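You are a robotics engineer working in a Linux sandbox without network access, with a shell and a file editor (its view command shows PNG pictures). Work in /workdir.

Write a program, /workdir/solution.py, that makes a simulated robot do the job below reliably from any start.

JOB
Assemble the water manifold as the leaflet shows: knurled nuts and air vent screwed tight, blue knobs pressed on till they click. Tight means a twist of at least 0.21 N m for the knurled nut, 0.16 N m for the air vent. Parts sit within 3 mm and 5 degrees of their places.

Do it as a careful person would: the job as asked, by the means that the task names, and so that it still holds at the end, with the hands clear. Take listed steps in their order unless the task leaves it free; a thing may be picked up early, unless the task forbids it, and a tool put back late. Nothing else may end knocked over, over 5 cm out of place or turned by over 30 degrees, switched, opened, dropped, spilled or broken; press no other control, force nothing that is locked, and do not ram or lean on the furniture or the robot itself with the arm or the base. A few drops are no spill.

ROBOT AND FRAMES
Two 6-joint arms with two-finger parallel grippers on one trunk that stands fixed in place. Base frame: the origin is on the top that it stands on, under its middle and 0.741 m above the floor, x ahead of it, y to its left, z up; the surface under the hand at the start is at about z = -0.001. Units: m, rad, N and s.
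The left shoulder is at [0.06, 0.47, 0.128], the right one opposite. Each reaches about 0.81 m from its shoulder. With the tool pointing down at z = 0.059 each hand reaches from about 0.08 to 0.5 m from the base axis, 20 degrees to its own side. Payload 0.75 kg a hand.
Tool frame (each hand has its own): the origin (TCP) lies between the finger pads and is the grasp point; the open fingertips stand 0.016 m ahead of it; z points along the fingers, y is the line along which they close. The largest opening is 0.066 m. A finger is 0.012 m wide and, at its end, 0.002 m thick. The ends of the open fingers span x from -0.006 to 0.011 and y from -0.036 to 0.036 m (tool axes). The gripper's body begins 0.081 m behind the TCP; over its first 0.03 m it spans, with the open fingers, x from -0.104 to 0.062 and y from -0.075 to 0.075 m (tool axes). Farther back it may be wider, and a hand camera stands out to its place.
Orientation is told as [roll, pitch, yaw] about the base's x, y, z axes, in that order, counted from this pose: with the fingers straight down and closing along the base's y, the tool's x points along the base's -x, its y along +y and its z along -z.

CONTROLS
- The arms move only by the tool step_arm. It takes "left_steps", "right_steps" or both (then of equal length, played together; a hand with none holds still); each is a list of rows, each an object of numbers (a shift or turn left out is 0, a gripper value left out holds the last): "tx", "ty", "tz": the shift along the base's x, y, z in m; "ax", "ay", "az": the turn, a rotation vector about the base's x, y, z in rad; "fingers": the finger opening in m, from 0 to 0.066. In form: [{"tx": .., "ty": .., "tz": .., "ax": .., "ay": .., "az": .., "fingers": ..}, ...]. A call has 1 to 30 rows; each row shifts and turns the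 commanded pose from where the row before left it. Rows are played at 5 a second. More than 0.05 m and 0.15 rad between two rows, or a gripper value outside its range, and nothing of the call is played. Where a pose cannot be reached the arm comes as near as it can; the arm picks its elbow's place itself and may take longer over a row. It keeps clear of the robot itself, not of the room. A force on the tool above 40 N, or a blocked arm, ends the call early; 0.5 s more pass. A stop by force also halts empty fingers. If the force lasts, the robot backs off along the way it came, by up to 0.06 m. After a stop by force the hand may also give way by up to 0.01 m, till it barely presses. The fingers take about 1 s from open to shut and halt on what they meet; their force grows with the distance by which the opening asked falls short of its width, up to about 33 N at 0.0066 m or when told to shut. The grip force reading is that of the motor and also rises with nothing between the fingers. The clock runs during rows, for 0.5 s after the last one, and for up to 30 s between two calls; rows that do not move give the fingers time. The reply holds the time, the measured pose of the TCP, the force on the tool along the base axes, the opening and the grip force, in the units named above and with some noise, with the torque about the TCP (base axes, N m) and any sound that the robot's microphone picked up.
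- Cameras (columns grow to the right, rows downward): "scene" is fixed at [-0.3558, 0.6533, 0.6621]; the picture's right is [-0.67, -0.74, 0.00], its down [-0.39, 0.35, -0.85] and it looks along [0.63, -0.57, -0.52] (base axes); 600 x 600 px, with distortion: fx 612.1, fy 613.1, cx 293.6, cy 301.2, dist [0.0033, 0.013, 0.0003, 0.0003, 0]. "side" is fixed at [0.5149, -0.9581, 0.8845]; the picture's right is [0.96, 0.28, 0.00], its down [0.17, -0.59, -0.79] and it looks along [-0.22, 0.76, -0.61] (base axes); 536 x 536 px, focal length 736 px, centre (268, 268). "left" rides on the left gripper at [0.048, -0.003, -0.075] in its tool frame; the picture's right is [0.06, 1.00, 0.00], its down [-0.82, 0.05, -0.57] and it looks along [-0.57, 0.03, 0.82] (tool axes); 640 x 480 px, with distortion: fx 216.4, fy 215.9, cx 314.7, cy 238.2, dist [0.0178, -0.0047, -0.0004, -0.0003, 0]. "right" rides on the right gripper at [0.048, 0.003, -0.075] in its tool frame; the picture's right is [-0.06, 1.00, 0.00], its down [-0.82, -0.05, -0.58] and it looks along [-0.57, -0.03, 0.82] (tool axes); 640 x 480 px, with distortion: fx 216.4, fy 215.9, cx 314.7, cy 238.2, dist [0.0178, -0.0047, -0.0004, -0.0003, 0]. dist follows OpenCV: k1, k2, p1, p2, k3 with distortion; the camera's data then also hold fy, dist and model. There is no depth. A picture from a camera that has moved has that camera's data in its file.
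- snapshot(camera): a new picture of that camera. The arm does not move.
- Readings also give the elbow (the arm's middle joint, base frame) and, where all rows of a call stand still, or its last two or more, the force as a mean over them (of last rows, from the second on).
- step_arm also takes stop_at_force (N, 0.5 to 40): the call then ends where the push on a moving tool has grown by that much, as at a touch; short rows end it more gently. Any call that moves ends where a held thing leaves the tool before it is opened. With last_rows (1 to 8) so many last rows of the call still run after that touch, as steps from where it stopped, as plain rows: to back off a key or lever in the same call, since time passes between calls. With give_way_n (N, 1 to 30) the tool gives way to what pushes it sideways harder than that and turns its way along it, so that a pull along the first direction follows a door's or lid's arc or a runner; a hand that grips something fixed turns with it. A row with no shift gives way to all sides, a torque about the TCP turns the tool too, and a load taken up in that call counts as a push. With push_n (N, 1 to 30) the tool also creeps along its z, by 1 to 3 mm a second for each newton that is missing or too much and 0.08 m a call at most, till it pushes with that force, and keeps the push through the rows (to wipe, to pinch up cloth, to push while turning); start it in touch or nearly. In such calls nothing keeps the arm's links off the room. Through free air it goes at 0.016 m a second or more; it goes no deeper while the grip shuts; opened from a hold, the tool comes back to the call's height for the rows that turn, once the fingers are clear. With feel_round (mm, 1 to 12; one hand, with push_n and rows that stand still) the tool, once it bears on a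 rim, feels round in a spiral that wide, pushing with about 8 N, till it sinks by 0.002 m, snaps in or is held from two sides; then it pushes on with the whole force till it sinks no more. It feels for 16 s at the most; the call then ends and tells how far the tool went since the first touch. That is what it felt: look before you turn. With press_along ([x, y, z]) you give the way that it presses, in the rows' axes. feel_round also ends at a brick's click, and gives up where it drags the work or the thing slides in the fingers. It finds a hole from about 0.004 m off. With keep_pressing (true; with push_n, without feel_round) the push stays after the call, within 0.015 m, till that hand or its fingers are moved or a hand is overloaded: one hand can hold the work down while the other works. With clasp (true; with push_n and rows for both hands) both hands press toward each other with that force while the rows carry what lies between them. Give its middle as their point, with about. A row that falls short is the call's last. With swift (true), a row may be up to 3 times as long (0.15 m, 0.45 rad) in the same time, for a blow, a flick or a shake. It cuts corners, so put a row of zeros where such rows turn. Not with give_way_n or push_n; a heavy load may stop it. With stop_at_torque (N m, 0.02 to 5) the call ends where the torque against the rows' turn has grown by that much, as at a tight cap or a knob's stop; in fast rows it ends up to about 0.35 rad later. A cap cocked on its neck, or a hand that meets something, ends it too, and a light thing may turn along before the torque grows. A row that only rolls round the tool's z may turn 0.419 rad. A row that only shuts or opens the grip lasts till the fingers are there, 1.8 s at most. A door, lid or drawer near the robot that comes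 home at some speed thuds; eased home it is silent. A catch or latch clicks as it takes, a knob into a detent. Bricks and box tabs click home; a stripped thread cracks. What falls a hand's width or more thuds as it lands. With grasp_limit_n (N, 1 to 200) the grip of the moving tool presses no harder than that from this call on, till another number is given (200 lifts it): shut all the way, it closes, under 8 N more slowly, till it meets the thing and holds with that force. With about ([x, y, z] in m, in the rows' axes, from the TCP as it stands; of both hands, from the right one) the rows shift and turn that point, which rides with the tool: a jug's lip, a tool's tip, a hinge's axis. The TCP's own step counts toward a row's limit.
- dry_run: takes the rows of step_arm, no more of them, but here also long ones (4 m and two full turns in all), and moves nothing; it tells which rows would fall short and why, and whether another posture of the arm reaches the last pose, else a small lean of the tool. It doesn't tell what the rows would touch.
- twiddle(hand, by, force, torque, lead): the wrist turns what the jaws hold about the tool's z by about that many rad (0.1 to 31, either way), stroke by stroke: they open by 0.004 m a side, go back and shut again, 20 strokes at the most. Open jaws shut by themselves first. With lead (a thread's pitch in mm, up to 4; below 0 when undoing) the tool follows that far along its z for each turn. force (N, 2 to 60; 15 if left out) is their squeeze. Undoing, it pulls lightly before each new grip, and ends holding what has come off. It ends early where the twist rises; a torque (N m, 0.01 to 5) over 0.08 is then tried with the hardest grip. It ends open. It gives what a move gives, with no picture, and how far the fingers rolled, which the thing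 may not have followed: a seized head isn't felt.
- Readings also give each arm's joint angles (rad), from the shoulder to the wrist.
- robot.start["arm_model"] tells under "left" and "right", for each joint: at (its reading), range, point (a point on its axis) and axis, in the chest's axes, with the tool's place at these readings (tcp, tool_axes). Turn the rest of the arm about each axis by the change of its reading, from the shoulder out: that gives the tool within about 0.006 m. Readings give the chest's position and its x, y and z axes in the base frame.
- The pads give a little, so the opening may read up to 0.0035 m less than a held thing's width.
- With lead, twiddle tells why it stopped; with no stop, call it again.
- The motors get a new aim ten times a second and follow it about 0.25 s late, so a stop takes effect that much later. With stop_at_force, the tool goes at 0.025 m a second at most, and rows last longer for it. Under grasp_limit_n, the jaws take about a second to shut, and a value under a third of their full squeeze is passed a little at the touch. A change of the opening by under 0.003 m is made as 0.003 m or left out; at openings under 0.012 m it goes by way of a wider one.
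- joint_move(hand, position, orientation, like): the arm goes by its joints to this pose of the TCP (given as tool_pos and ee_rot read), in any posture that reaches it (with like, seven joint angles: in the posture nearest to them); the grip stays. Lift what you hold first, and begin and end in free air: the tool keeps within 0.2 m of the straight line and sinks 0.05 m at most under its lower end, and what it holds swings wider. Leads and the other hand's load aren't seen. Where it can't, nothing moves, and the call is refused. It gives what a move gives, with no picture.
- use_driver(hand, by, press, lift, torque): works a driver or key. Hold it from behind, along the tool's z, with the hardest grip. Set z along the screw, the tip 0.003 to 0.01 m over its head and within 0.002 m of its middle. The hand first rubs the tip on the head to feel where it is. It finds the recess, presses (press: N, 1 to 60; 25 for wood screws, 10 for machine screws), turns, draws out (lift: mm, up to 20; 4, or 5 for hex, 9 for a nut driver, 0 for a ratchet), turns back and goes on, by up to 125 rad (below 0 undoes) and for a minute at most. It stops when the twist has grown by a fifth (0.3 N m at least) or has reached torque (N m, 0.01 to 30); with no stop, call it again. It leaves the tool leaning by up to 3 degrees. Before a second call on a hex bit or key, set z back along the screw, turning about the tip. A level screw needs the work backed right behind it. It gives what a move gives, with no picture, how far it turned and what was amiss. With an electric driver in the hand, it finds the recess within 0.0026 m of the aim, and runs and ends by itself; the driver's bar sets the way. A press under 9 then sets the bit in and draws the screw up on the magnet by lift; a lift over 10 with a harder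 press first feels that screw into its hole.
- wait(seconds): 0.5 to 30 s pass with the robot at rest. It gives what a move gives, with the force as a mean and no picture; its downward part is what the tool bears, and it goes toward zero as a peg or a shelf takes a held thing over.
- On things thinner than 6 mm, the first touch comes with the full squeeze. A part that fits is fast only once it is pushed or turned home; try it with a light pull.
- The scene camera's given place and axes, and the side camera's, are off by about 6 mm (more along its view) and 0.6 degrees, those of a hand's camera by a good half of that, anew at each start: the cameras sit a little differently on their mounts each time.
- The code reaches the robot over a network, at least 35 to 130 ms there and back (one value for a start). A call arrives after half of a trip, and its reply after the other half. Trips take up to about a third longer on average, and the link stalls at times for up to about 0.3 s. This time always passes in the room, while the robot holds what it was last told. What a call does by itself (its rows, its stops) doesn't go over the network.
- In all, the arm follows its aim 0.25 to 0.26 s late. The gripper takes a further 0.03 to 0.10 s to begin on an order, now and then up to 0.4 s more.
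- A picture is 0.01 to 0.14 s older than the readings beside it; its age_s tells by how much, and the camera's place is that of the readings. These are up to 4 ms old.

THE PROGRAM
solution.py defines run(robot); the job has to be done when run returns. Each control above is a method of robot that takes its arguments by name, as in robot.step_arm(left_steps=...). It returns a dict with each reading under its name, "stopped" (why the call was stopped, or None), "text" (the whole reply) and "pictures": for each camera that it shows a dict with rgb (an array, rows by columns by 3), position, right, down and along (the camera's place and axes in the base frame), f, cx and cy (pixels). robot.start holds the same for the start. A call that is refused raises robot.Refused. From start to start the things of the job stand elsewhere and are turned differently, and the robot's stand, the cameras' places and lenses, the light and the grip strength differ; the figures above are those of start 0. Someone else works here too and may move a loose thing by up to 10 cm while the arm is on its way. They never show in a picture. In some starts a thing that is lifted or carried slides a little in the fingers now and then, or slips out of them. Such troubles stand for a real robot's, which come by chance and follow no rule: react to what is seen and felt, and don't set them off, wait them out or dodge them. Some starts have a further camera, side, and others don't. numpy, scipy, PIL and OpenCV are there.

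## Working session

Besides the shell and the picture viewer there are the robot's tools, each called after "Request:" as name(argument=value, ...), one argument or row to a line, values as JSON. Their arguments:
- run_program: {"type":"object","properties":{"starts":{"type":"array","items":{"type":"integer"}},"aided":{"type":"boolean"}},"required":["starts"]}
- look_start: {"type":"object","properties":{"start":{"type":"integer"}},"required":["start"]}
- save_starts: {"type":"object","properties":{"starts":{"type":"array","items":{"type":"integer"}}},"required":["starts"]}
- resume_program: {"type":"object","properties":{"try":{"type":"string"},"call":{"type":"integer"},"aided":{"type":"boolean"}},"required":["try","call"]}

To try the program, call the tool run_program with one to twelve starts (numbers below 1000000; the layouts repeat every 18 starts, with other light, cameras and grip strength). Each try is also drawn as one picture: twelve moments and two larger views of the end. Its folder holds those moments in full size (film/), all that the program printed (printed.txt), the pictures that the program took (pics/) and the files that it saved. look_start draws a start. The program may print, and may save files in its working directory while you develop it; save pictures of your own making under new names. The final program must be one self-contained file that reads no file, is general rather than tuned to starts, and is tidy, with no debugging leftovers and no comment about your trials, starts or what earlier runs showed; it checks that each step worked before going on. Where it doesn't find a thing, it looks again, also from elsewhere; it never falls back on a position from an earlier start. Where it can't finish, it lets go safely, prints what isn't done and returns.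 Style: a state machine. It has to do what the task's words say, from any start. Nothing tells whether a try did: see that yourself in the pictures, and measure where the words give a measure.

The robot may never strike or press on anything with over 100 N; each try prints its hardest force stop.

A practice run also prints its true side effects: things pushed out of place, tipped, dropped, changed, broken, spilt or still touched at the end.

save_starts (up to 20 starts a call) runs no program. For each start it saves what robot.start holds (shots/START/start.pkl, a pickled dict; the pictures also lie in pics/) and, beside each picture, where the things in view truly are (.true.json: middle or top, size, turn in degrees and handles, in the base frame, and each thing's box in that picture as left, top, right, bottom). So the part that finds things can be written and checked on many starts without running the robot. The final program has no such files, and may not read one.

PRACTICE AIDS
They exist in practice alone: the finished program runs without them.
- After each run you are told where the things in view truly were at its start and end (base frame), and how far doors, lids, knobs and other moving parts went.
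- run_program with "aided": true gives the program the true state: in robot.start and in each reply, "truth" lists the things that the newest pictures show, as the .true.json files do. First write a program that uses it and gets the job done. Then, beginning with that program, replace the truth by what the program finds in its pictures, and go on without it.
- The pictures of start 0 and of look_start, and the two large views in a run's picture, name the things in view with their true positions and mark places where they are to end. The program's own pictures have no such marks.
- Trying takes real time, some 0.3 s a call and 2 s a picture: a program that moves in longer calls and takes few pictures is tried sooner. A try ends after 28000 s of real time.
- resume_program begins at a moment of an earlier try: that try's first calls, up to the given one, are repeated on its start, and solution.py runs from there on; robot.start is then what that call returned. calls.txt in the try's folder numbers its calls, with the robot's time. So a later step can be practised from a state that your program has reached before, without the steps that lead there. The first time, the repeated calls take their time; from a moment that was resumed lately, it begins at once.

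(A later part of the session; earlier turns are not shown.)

```bash
cd /workdir && wc -l src/*.py && python3 odd.py 023 | head -100
```

```text
  181 src/a_geometry.py
  168 src/b_things.py
  195 src/c_vision.py
  283 src/d_parts.py
  351 src/e_arm.py
  240 src/f_plan.py
  431 src/g_job.py
 1849 total
# 023_start39
11  TROUBLE the right hand does not see the manifold
22  TROUBLE the right hand does not see the manifold
33  TROUBLE the right hand does not see the manifold
44  TROUBLE the right hand does not see the manifold
55  TROUBLE the right hand does not see the manifold
66  TROUBLE the right hand does not see the manifold
77  TROUBLE the right hand does not see the manifold
88  TROUBLE the right hand does not see the manifold
99  TROUBLE the right hand does not see the manifold
# 023_start42
52 sert CHECK valve insert 0.75 like 0.36 up 5.5 5 err[0.9 -0.0 1.0] t5/4
125 sert CHECK valve insert 0.65 like 0.37 up 3.5 2 err[1.0 -0.1 3.9] t2/1
128 sert l insert [140.9 92.0 23.0] t0 -> ASIDE [35.0 -22.5 23.0] c9.9 p-22 lean 22/22 open 29
181 nut l ed nut [160.7 238.2 4.3] t20 -> ASIDE [-210.0 112.5 0.0] c19.1 p37 lean 17/37 open 48
265 nut unsettled -2.5 -0.5 -0.5 | 0.2 0.5 0.1
370 nut r ed nut [-210.0 112.5 0.0] t0 -> ASIDE [-25.0 -207.5 8.0] c9.3 p-7 lean 7/7 open 48
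379 nut TROUBLE the fingers missed the knurled nut
403 nut r ed nut [-245.3 201.6 -0.1] t0 -> ASIDE [5.0 -177.5 8.0] c12.2 p22 lean 22/22 open 48
545 vent tighten 0.15 0.18 0.18 0.22 0.26 0.25 0.26 0.24 0.3 0.28 0.25 0.31 0.28 0.3 0.29 0.31 0.32 0.31 0.33 0.35 w 28.6 after 18.6
# 023_start47
26 sert r insert [-163.3 82.0 15.0] t0 -> ASIDE [-210.0 -120.0 15.0] c12.7 p22 lean 23/22 open 29
75 sert CHECK valve insert 0.76 like 0.38 up 9.1 1 err[0.5 0.4 -0.7] t1/1
174 sert press 30 [0.2 -0.7 -2.6] 
176 sert press 30 [0.8 0.1 -3.2] 
189 nut r ed nut [155.9 -68.5 5.8] t21 -> ASIDE [50.0 -90.0 8.0] c11.0 p29 lean 10/29 open 48
212 nut l ed nut [155.0 247.1 6.2] t26 -> ASIDE [92.5 55.0 8.0] c14.6 p29 lean 3/29 open 48
299 nut tighten 0.12 0.14 0.15 0.23 0.27 0.23 0.26 0.28 0.17 0.13 0.26 0.26 0.29 0.33 0.4 0.39 w 30.4 after 19.0
483 vent r r vent [191.4 -211.2 7.0] t89 -> ASIDE [52.5 -90.0 15.0] c16.3 p-90 lean 14/0 open 47
569 vent tighten 0.19 0.15 0.18 0.2 0.3 0.27 0.29 0.29 0.33 0.3 0.29 0.3 0.29 0.32 0.29 0.34 0.31 0.33 0.33 w 28.5 after 18.7
590 knob proud [0.6 0.7 5.3] F[-0.5 1.9 18.7]
658 knob l e knob [24.9 17.3 9.5] t0 -> ASIDE [82.5 75.0 9.5] c9.4 p-22 lean 22/22 open 53
# 023_start50
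28 sert again q 0.54 e 0.48 shows 1.00 err[-3.6 -1.1 0.1] t105/104
39 sert held 0.36 [-1.3 -0.0 14.9] change [-1.8 -0.0 1.8] 0.3 err[1.2 -0.2 -1.2] t0/1
48 sert CHECK valve insert 0.67 like 0.35 up 8.5 2 err[0.1 0.1 0.1] t2/2
106 sert press 30 [0.5 -0.6 -2.0] 
108 sert press 30 [0.4 -0.1 -2.4] 
115 sert l insert [60.7 203.2 23.0] t0 -> ASIDE [5.0 -37.5 23.0] c7.5 p0 lean 0/0 open 29
152 sert held 0.34 [3.5 -0.1 12.6] change [0.4 -0.1 0.0] -0.1 err[1.0 0.8 0.3] t0/0
164 sert press 30 [0.7 0.4 -2.8] 
166 sert press 30 [0.5 0.2 -2.8] 
171 sert CHECK valve insert 0.66 like 0.38 up 2.8 2 err[-0.6 -0.1 3.2] t2/0
403 vent again q 0.49 e 0.31 shows 1.00 err[0.8 0.7 -0.2] t90/90
468 knob r e knob [-109.3 -213.1 9.6] t0 -> ASIDE [5.0 -37.5 9.5] c13.2 p-22 lean 22/22 open 53
522 knob TROUBLE the fingers missed the valve knob
531 knob TROUBLE the bar is not where it was
624 knob proud [0.3 0.0 5.4] F[ 5.2 14.7 6.6]
# 023_start51
81 sert l insert [61.0 173.4 23.0] t0 -> ASIDE [37.5 42.5 23.0] c7.1 p0 lean 0/0 open 29
95 sert proud [-0.7 -3.8 -2.2] F[-2. 11.4 -7.7]
100 sert press 30 [-3.7 -5.9 2.6] 
102 sert press 30 [-7.3 -16.9 -6.6] 
105 sert TROUBLE the left arm cannot reach there
107 sert TROUBLE the left arm cannot reach there
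109 sert TROUBLE the left arm cannot reach there
111 sert TROUBLE the left arm cannot reach there
113 sert TROUBLE the left arm cannot reach there
115 sert TROUBLE the left arm cannot reach there
117 sert TROUBLE the left arm cannot reach there
119 sert TROUBLE the left arm cannot reach there
121 sert TROUBLE the left arm cannot reach there
# 023_start52
39 sert held 0.36 [2.9 -0.2 12.8] change [-0.2 -0.2 0.1] 0.6 err[0.9 -0.2 0.7] t1/0
63 sert held 0.36 [3.7 -0.3 12.4] change [0.4 -0.3 -0.9] 0.1 err[0.1 0.3 0.5] t1/1
102 sert l insert [158.5 176.9 14.9] t0 -> ASIDE [2.5 12.5 23.0] c10.1 p22 lean 21/22 open 29
160 nut TROUBLE the fingers missed the knurled nut
203 nut stroke 1.30 e grew by the amount aske w 29.2 [-6.1 2.5 3.7] [-1.4 2.6 -0.1] -0.01
208 nut CHECK knurled nut 0.81 like 0.69 up 4.4 1 err[0.5 0.7 1.1] t1/0
285 nut stroke 3.25 e grew by the amount aske w 30.4 [3.4 3.6 1.8] [-0.6 2.6 0.9] 0.02
360 nut l ed nut [131.1 247.5 8.0] t0 -> ASIDE [45.0 20.0 8.0] c7.9 p0 lean 0/0 open 48
489 knob r e knob [-69.3 -212.3 9.5] t0 -> ASIDE [82.5 -155.0 9.5] c8.6 p-22 lean 22/22 open 53
# 023_start53
122 sert press 30 [-2.1 -0.0 -1.5] 
124 sert press 30 [-1.8 0.4 -1.5] 
190 nut unsettled -2.2 0.4 -1.1 | -0.1 0.2 -0.1
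226 nut unsettled 0.5 -1.6 -0.7 | -0.8 -0.3 -0.1
255 nut unsettled 0.5 -1.8 3.2 | -0.9 0.1 -0.0
313 nut unsettled 1.3 -0.1 5.0 | -0.6 0.2 0.1
447 knob unsettled 1.2 -1.8 -1.2 | -0.5 -0.3 -0.1
465 knob l e knob [12.8 30.7 9.5] t0 -> ASIDE [67.5 30.0 9.5] c9.0 p-22 lean 22/22 open 53
# 023_start56
24 sert route 44 crowd 222
28 sert l insert [-208.6 -42.4 0.8] t104 -> ASIDE [67.5 155.0 8.9] c39.2 p-120 lean 21/16 open 29
70 sert CHECK valve insert 0.72 like 0.42 up 6.1 2 err[0.3 0.4 1.0] t2/2
154 nut l ed nut [153.5 123.7 6.7] t31 -> ASIDE [25.0 170.0 8.0] c14.2 p37 lean 6/37 open 48
285 nut TROUBLE the fingers missed the knurled nut
326 nut unsettled 1.6 1.2 -2.1 | 0.4 0.4 0.0
476 knob l e knob [157.5 35.1 6.9] t20 -> ASIDE [90.0 132.5 9.5] c12.9 p29 lean 9/29 open 53
# 023_start59
109 sert held 0.43 [0.7 0.2 15.9] change [-2.4 0.2 2.4] 1.9 err[1.9 -0.2 -3.1] t2/0
119 sert press 30 [0.3 0.5 -2.7] 
121 sert press 30 [0.2 0.6 -2.7] 
129 nut again q 0.62 e 0.91 shows 1.00 err[1.6 1.1 -3.7] t0/16
129 nut l ed nut [164.6 6.6 4.1] t17 -> ASIDE [32.5 165.0 8.0] c12.8 p37 lean 20/37 open 48
336 nut proud [0.6 0.0 9.8] F[ 0. -2.5 20.1]
438 knob r e knob [-78.7 -204.6 9.7] t0 -> ASIDE [-210.0 22.5 1.5] c9.9 p-14 lean 15/14 open 53
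534 knob press 27 [4.2 -1.8 -13.7] snap
542 knob l e knob [21.8 -37.6 9.6] t0 -> ASIDE [80.0 35.0 9.5] c10.3 p-14 lean 15/14 open 53
# 023_start66
```

```bash
cd /workdir && cat src/g_job.py
```

```text
from f_plan import *


# ---------------------------------------------------------------- the job

class State(Enum):
    ORIENT = auto()
    SURVEY = auto()
    CHOOSE = auto()
    APPROACH = auto()
    PICK = auto()
    SET_ASIDE = auto()
    PUT_ON = auto()
    PRESS_HOME = auto()
    SCREW = auto()
    TIGHTEN = auto()
    CHECK = auto()
    RECOVER = auto()
    RETREAT = auto()
    END = auto()


def hand_pose(x, y, z, yaw=0, lean=0):
    """The tool at a place, turned to the left and leaning its fingers forward by so many degrees."""
    return shifted(spin(EZ, yaw * DEG) @ spin(EY, -lean * DEG) @ frame(TOOL_DOWN), [x, y, z])


class Job:
    """The state machine: each state is a method that does its step, checks it and names the next state."""

    MOST_STEPS, MOST_SETBACKS = 400, 8

    def __init__(self, robot):
        self.link, self.bench = Link(robot), Bench()
        self.arms = [Arm(self.link, side) for side in ("left", "right")]
        self.move = self.held = self.seat = self.level = None
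        self.setbacks, self.fastened = 0, False

    def run(self):
        state = State.ORIENT
        for step in range(self.MOST_STEPS + 1):
            if step == self.MOST_STEPS or self.setbacks > self.MOST_SETBACKS:
                state = State.RETREAT
            trace(self, state)  # DEV
            try:
                state = getattr(self, state.name.lower())()
            except Trouble as trouble:
                print(f"{state.name.lower()}: {trouble}")
                log("TROUBLE", trouble)  # DEV
                self.setbacks += 1
                state = {State.ORIENT: State.ORIENT, State.RETREAT: State.END}.get(state, State.RECOVER)
            if state is State.END:
                break
        for seat in self.bench.open_seats:
            print(f"Not done: the {seat.kind.name} at {seat.middle[1] / MM:+.0f} mm along the bar.")
        if not self.bench.open_seats:
            print("The manifold is assembled.")

    # ---- helpers

    def relief(self):
        return Relief(self.bench, self.arms)

    @staticmethod
    def parking_pose(arm):
        return inverse(arm.board) @ hand_pose(0.25, 0.42 * arm.sign, 0.25, -30 * arm.sign)

    @staticmethod
    def lookouts(arm):
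        """Poses from which the hand's camera takes in the whole bar."""
        return [inverse(arm.board) @ hand_pose(x, y * arm.sign, 0.24, 0, lean)
                for x, y, lean in ((0.2, 0.07, 0), (0.26, 0.05, 0), (0.17, 0.14, -10), (0.24, 0.16, 10))]

    def use(self, arm):
        """Parks the arm at work, unless it is this one."""
        if self.arm is not arm:
            self.travel(self.parking_pose(self.arm))
            arm.expect_bar(self.arm.bar)
        self.arm = arm

    def travel(self, goal):
        load = [hull_of(solid)[::2] for solid in self.held.solids] if self.held else []
        self.arm.follow(route(self.arm, self.relief(), goal, load))

    def rise(self, by):
        self.arm.glide(shifted(self.arm.pose, by * EZ), 15 * MM)

    def lower_to(self, goal, side=0.8 * MM):
        """Comes down on the goal from straight above."""
        above = self.arm.pose[2, 3] - goal[2, 3]
        for height in mm(45, 22, 6):
            if above > height + 3 * MM:
                self.arm.glide(shifted(goal, height * EZ), 12 * MM)
        if above > 3 * MM:
            self.arm.glide(goal)
        self.arm.settle(goal, side)

    def carried(self):
        return self.held.moved(self.arm.pose)

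    def look(self):
        load = self.carried().solids if self.held else []
        picture = self.arm.look(self.bench.shape, self.bench.loose_solids() + load)
        if picture.bar is not None:
            self.bench.bar = picture.bar
        note("cam", (self.arm.side, picture.camera, self.arm.mount, self.bench.bar, len(self.bench.fitted)))  # DEV
        return picture

    def look_at_bar(self):
        """A picture that shows the bar; if it has left its place, seeks it from above before it complains."""
        arm = self.arm
        for _ in range(2):
            picture = self.look()
            if picture.bar is not None:
                return picture
            keep(picture, "nobar", None, 1)  # DEV
            arm.doubt_bar(4 * MM)
        for lookout in self.lookouts(arm):
            self.travel(lookout)
            if arm.find_bar(self.bench.shape):
                self.bench.bar = arm.bar
                break
        raise Trouble("the bar is not where it was")

    def check_hold(self, picture):
        """Sees how the held part sits between the fingers now; whether that is about as planned."""
        part = fit_held(picture, self.carried(), self.arm.pose)
        keep(picture, "held")  # DEV
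        if not part:
            return False
        before = self.held  # DEV
        self.held = part.moved(inverse(self.arm.pose))
        log("  held %.2f" % picture.fits[-1].score, fmt(self.held.middle), "change", fmt(self.held.middle - before.middle), "%.1f" % (angle_about(EY, before.axis, self.held.axis) / DEG), versus(part))  # DEV
        return angle(self.held.moved(self.move.release).axis, self.move.goal.axis) < 20 * DEG

    def give_up_hold(self):
        """Changes the move so that the held part is put down again."""
        aside = self.planner(self.move.part).aside(self.move.holds_with(self.held))
        if aside:
            self.move = aside
        else:
            self.move.turn_back()
        log("  instead", show(self.move))  # DEV

    def tool_for(self, goal):
        """The tool's pose, near the planned one, that has the held part at the goal."""
        tool = self.move.release
        axis = self.held.moved(tool).axis
        if angle(axis, goal.axis) > 3 * DEG:
            tool = frame(swing(axis, goal.axis)) @ tool
        return shifted(tool, goal.middle - self.held.moved(tool).middle)

    def holds(self, kind):
        return abs(self.arm.opening - kind.grip_width) < 3 * MM

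    def let_go(self, opening):
        self.held = None
        self.arm.grip(opening)

    def upright_hold(self, level, pinch=PINCH, turned=0.0):
        """The pose in which the hand, headed as it is or turned on, takes the part on the seat from straight above."""
        part = self.bench.at_level(self.seat, level)
        headed = frame(frames_along(EZ, -self.arm.pose[:3, 0]), part.middle) @ spin(EZ, -turned)
        return headed @ tool_on(part.kind, 0, pinch)

    def look_at_seat(self):
        """The part as it sits on the seat, or None; then that viewpoint is shunned."""
        bench, kind = self.bench, self.seat.kind
        bench.loose.append(bench.at_level(self.seat, kind.loose_z))
        try:
            lookout = Holds(self.arm, self.relief(), bench, bench.at_level(self.seat, 0.121), 25 * MM, True).poses[0]
            self.travel(lookout)
            picture = self.look_at_bar()
        finally:
            bench.loose.pop()
        part = fit_seated(picture, bench.at_level(self.seat, kind.home_z), bench.fixed_solids)
        keep(picture, "check")  # DEV
        if not part:
            bench.shunned.append(lookout)
        return part

    def planner(self, part):
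        return Planner(self.bench, self.arms, part, [seat for seat in self.bench.open_seats if seat.kind is part.kind])

    # ---- states

    def orient(self):
        """Each arm finds its fingers and the board in its camera's pictures."""
        for arm, other in (self.arms[::-1], self.arms):
            other.swing_to(self.parking_pose(other))
            self.arm = arm
            arm.grip(WIDE_OPEN)
            for lookout in self.lookouts(arm):
                arm.swing_to(lookout)
                if arm.find_board(self.bench.shape):
                    break
            else:
                raise Trouble(f"the {arm.side} hand does not see the manifold")
        return State.SURVEY

    def survey(self):
        """Both hands look over their halves of the bench; after a setback, from other places."""
        pictures, turned = [], (0, -25, 25)[self.setbacks % 3]
        for arm in sorted(self.arms, key=lambda arm: arm is not self.arm):
            self.use(arm)
            arm.grip(WIDE_OPEN)
            arm.doubt_bar(2 * MM)
            nearest, y = max(-0.12, 0.19 - arm.board[0, 3]), (0.13, 0.2)[self.setbacks % 2] * arm.sign
            for x, lean in ((max(nearest, -0.06), 0), (nearest, -22), (0.02, 22)):
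                pose = hand_pose(x, y, 0.2, turned, lean)
                if strain(arm, pose[None]) + self.relief().crowding(pose[None], HAND_BODY) < 100:
                    self.travel(pose)
                    pictures.append(self.look() if pictures else self.look_at_bar())
        self.bench.take_stock(pictures)
        for part in self.bench.loose: log("  found", part.kind.name, fmt(part.middle), round(part.tilt / DEG), versus(part), part.info)  # DEV
        return State.CHOOSE

    def choose(self):
        """Takes up the leaflet's next step."""
        self.seat = None
        if not self.bench.open_seats:
            return State.RETREAT
        kind = self.bench.open_seats[0].kind
        moves = [self.planner(part).best_move() for part in self.bench.loose if part.kind is kind]
        self.move = min(filter(None, moves), key=lambda move: move.rank, default=None)
        if not self.move:
            raise Trouble(f"no {kind.name} is in {'reach' if moves else 'sight'}")
        return State.APPROACH

    def approach(self):
        """Looks at the part from just above the grasp, since it may have been moved."""
        for _ in range(4):
            move = self.move
            log("  move", show(move))  # DEV
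            self.use(move.arm)
            self.arm.grip(WIDE_OPEN)
            self.travel(shifted(move.grasp, HOVER * EZ))
            picture = self.look()
            part = self.bench.find_again(picture, move.part)
            keep(picture, "hover", None, 1)  # DEV
            self.move = part and self.planner(part).best_move()
            if not self.move:
                raise Trouble(f"the {move.part.kind.name} is not where it was")
            step = gap(move.grasp, self.move.grasp)
            if self.move.arm is move.arm and length(step[:3]) < 10 * MM and length(step[3:]) < 18 * DEG:
                return State.PICK
        raise Trouble(f"the {part.kind.name} is not seen clearly")

    def pick(self):
        arm, move, kind = self.arm, self.move, self.move.part.kind
        arm.grip(move.opening)
        self.lower_to(move.grasp)
        part = move.part.moved(inverse(arm.pose))
        arm.grip(0)
        log("  width %.1f" % (arm.opening / MM), arm.reading("gripper_force"), fmt(part.middle))  # DEV
        if not self.holds(kind):
            self.bench.shunned.append(move.grasp)
            arm.grip(move.opening)
            raise Trouble(f"the fingers missed the {kind.name}")
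        self.bench.loose.remove(move.part)
        self.held = Part(kind, part.middle * [1, 0, 1], unit(part.axis * [1, 0, 1]))
        self.rise(HOVER - 5 * MM)
        return State.PUT_ON if move.seat else State.SET_ASIDE

    def set_aside(self):
        """Puts the part down on a spot that is seen to be free."""
        for _ in range(3):
            move = self.move
            self.travel(shifted(self.tool_for(move.goal), HOVER * EZ))
            picture = self.look()
            as_planned = self.check_hold(picture)
            self.bench.review(picture, move.goal.middle, load=self.carried().solids)
            if as_planned and all(length(part.middle - move.goal.middle) > 40 * MM for part in self.bench.loose):
                break
            self.give_up_hold()
        self.lower_to(shifted(self.tool_for(move.goal), 4 * MM * EZ), 2 * MM)
        self.arm.glide(shifted(self.tool_for(move.goal), -0.5 * MM * EZ), 4 * MM, in_free_air=False)
        self.let_go(move.release_opening)
        self.bench.loose.append(move.goal)
        self.rise(HOVER - 5 * MM)
        return State.CHOOSE

    def put_on(self):
        """Lines the part up over its port by sight and lowers it; where it stands on a rim, feels it in."""
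        arm, kind = self.arm, self.held.kind
        self.seat, self.level, self.fastened, self.link.heard = self.move.seat, kind.loose_z, False, ""

        def tool_at(level):
            return self.tool_for(self.bench.at_level(self.seat, level))

        self.travel(tool_at(kind.clear_z + 16 * MM))
        for _ in range(3):
            if not self.check_hold(self.look_at_bar()):
                self.give_up_hold()
                raise Trouble(f"the {kind.name} sits badly in the fingers")
            goal = tool_at(kind.clear_z + 6 * MM)
            step = gap(arm.pose, goal)
            arm.glide(goal, 8 * MM)
            if length(step[:2]) < 4 * MM and length(step[3:]) < 4 * DEG:
                break
        if kind is NUT and arm.settle(goal, 1.5 * MM, 4 * MM) < 2.5 * MM:
            goal = tool_at(kind.loose_z + 15 * MM)
            arm.glide(goal, 6 * MM)
        if arm.settle(goal, height=3.5 * MM) > 2 * MM:
            raise Trouble(f"the {kind.name} does not line up")
        arm.glide(tool_at(kind.loose_z - 1.5 * MM), 5 * MM, in_free_air=False)
        for attempt in range(2):
            proud = self.carried().middle - self.bench.at_level(self.seat, kind.loose_z).middle
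            log("  proud", fmt(proud), arm.reading("contact_force"))  # DEV
            if attempt or proud[2] < 2.2 * MM or length(proud[:2]) > 4 * MM:
                break
            arm.press(4, 6, feel_round=3)
        if proud[2] > 5 * MM:
            raise Trouble(f"the {kind.name} does not go on")
        straight = angle(arm.pose[:3, 2], -EZ) < 6 * DEG
        if straight and not kind.torque:
            return State.PRESS_HOME
        self.let_go(kind.grip_width + 12 * MM)
        return State.SCREW if straight else State.CHECK

    def press_home(self):
        """Presses a knob by its sides; an insert is held lightly, so that the fingertips bear on its flange."""
        arm, kind = self.arm, self.seat.kind
        if not self.held or (kind is INSERT and abs(self.held.middle[0] - PINCH[0]) > 2 * MM):
            self.let_go(kind.grip_width + 16 * MM)
            self.lower_to(self.upright_hold(self.level))
        arm.grip(0, 6 if kind is INSERT else 200)
        flange_home = self.upright_hold(kind.home_z - 3 * MM)[2, 3]
        for force in (25, 30, 30) if kind is INSERT else (22, 27, 30):
            arm.press(force)
            log("  press", force, fmt(arm.pose[:3, 3] - self.upright_hold(kind.home_z)[:3, 3]), self.link.heard)  # DEV
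            if arm.pose[2, 3] < flange_home if kind is INSERT else "snap" in self.link.heard:
                break
        self.fastened = kind is INSERT or "snap" in self.link.heard or self.level < kind.home_z + MM
        self.let_go(kind.grip_width + 12 * MM)
        return State.CHECK

    def screw(self):
        """Runs the part down stroke by stroke till it binds; one that bound too high is first backed off."""
        arm, kind = self.arm, self.seat.kind
        opening = kind.grip_width + 12 * MM
        arm.grip(opening)
        self.lower_to(self.upright_hold(self.level, ROLLING_PINCH), 1.2 * MM)
        first, last = rolling_range(arm, self.relief())
        strokes = [(first, last, kind.home_z, 18, 0.1)] * int(36 / max(last - first, 1) + 1)
        if self.fastened:
            strokes.insert(0, (last, first, kind.loose_z, 200, 0.4))
        self.fastened = False
        for start, end, level, force, torque in strokes:
            arm.roll(start - arm.rolled)
            arm.grip(0, force)
            if not self.holds(kind):
                break
            hold = self.upright_hold(level, ROLLING_PINCH)
            arm.rest_at(hold)
            stopped = arm.roll(end - arm.rolled, 0.25, stop_at_torque=torque)
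            log("  stroke %.2f" % (arm.rolled - start), stopped[-70:-45], "w %.1f" % (arm.opening / MM), fmt(arm.pose[:3, 3] - hold[:3, 3]), arm.reading("contact_force"), arm.reading("wrist_torque")[2])  # DEV
            bound = "torque" in stopped and end > start
            if not self.holds(kind) or length(gap(arm.pose, hold)[:2]) > (6 if bound else 4) * MM:
                break
            arm.grip(opening)
            if bound:
                return State.TIGHTEN
        arm.grip(opening)
        return State.CHECK

    def tighten(self):
        """Takes the part hard in the middle of the pads and turns on in small steps, watching the wrist's twist."""
        arm, kind = self.arm, self.seat.kind
        left_to_turn, twists = 0.45, [0]
        lacking = max(arm.rolled + left_to_turn - rolling_range(arm, self.relief())[1], 0)
        self.lower_to(self.upright_hold(kind.home_z, turned=-lacking), 1.2 * MM)
        arm.grip(0)
        while self.holds(kind) and left_to_turn > 0 and min(twists[-2:]) < kind.torque + 0.06:
            step = 0.025 if twists[-1] < kind.torque - 0.03 else 0.013
            if arm.roll(step):
                break
            left_to_turn -= step
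            twists.append(arm.reading("wrist_torque")[2])
            self.fastened |= min(twists[-2:]) >= kind.torque
        log("  tighten", *twists[1:], "w %.1f" % (arm.opening / MM))  # DEV
        arm.grip(kind.grip_width + 12 * MM)
        return State.CHECK

    def check(self):
        """Draws back and sees how the part sits on its port; if it is not seen, looks from another side too."""
        arm, bench, seat, kind = self.arm, self.bench, self.seat, self.seat.kind
        for each in self.arms:
            each.doubt_bar(0.5 * MM)
        self.rise(max(0.118 - carry(arm.pose, TIP * EZ)[2], 5 * MM))
        arm.grip(WIDE_OPEN)
        part = self.look_at_seat() or self.look_at_seat()
        if not part:
            self.seat = None
            raise Trouble(f"the {kind.name} is not on its port")
        self.level = carry(inverse(bench.bar), part.middle)[2]
        if self.fastened and self.level < (kind.home_z + kind.loose_z) / 2 and part.tilt < 5 * DEG:
            bench.fill(seat)
            self.setbacks = 0
            return State.CHOOSE
        self.setbacks += 1
        return State.SCREW if kind.torque else State.PRESS_HOME

    def recover(self):
        """Tries again with what the hand still holds, now and then from a fresh grasp; else looks anew."""
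        arm = self.arm
        arm.take_aim()
        if self.held and self.holds(self.held.kind):
            self.rise(35 * MM)
            if self.setbacks % 3 == 0:
                self.give_up_hold()
            return State.PUT_ON if self.move.seat else State.SET_ASIDE
        self.let_go(min(max(arm.opening + 10 * MM, 30 * MM), WIDE_OPEN))
        if self.seat:
            return State.CHECK
        if arm.pose[2, 3] < 0.06:
            self.rise(50 * MM)
        return State.SURVEY

    def retreat(self):
        """Puts back what the hand holds and takes the hand clear."""
        if self.held:
            self.give_up_hold()
            self.set_aside()
        self.travel(self.parking_pose(self.arm))
        return State.END


def run(robot):
    Job(robot).run()
```

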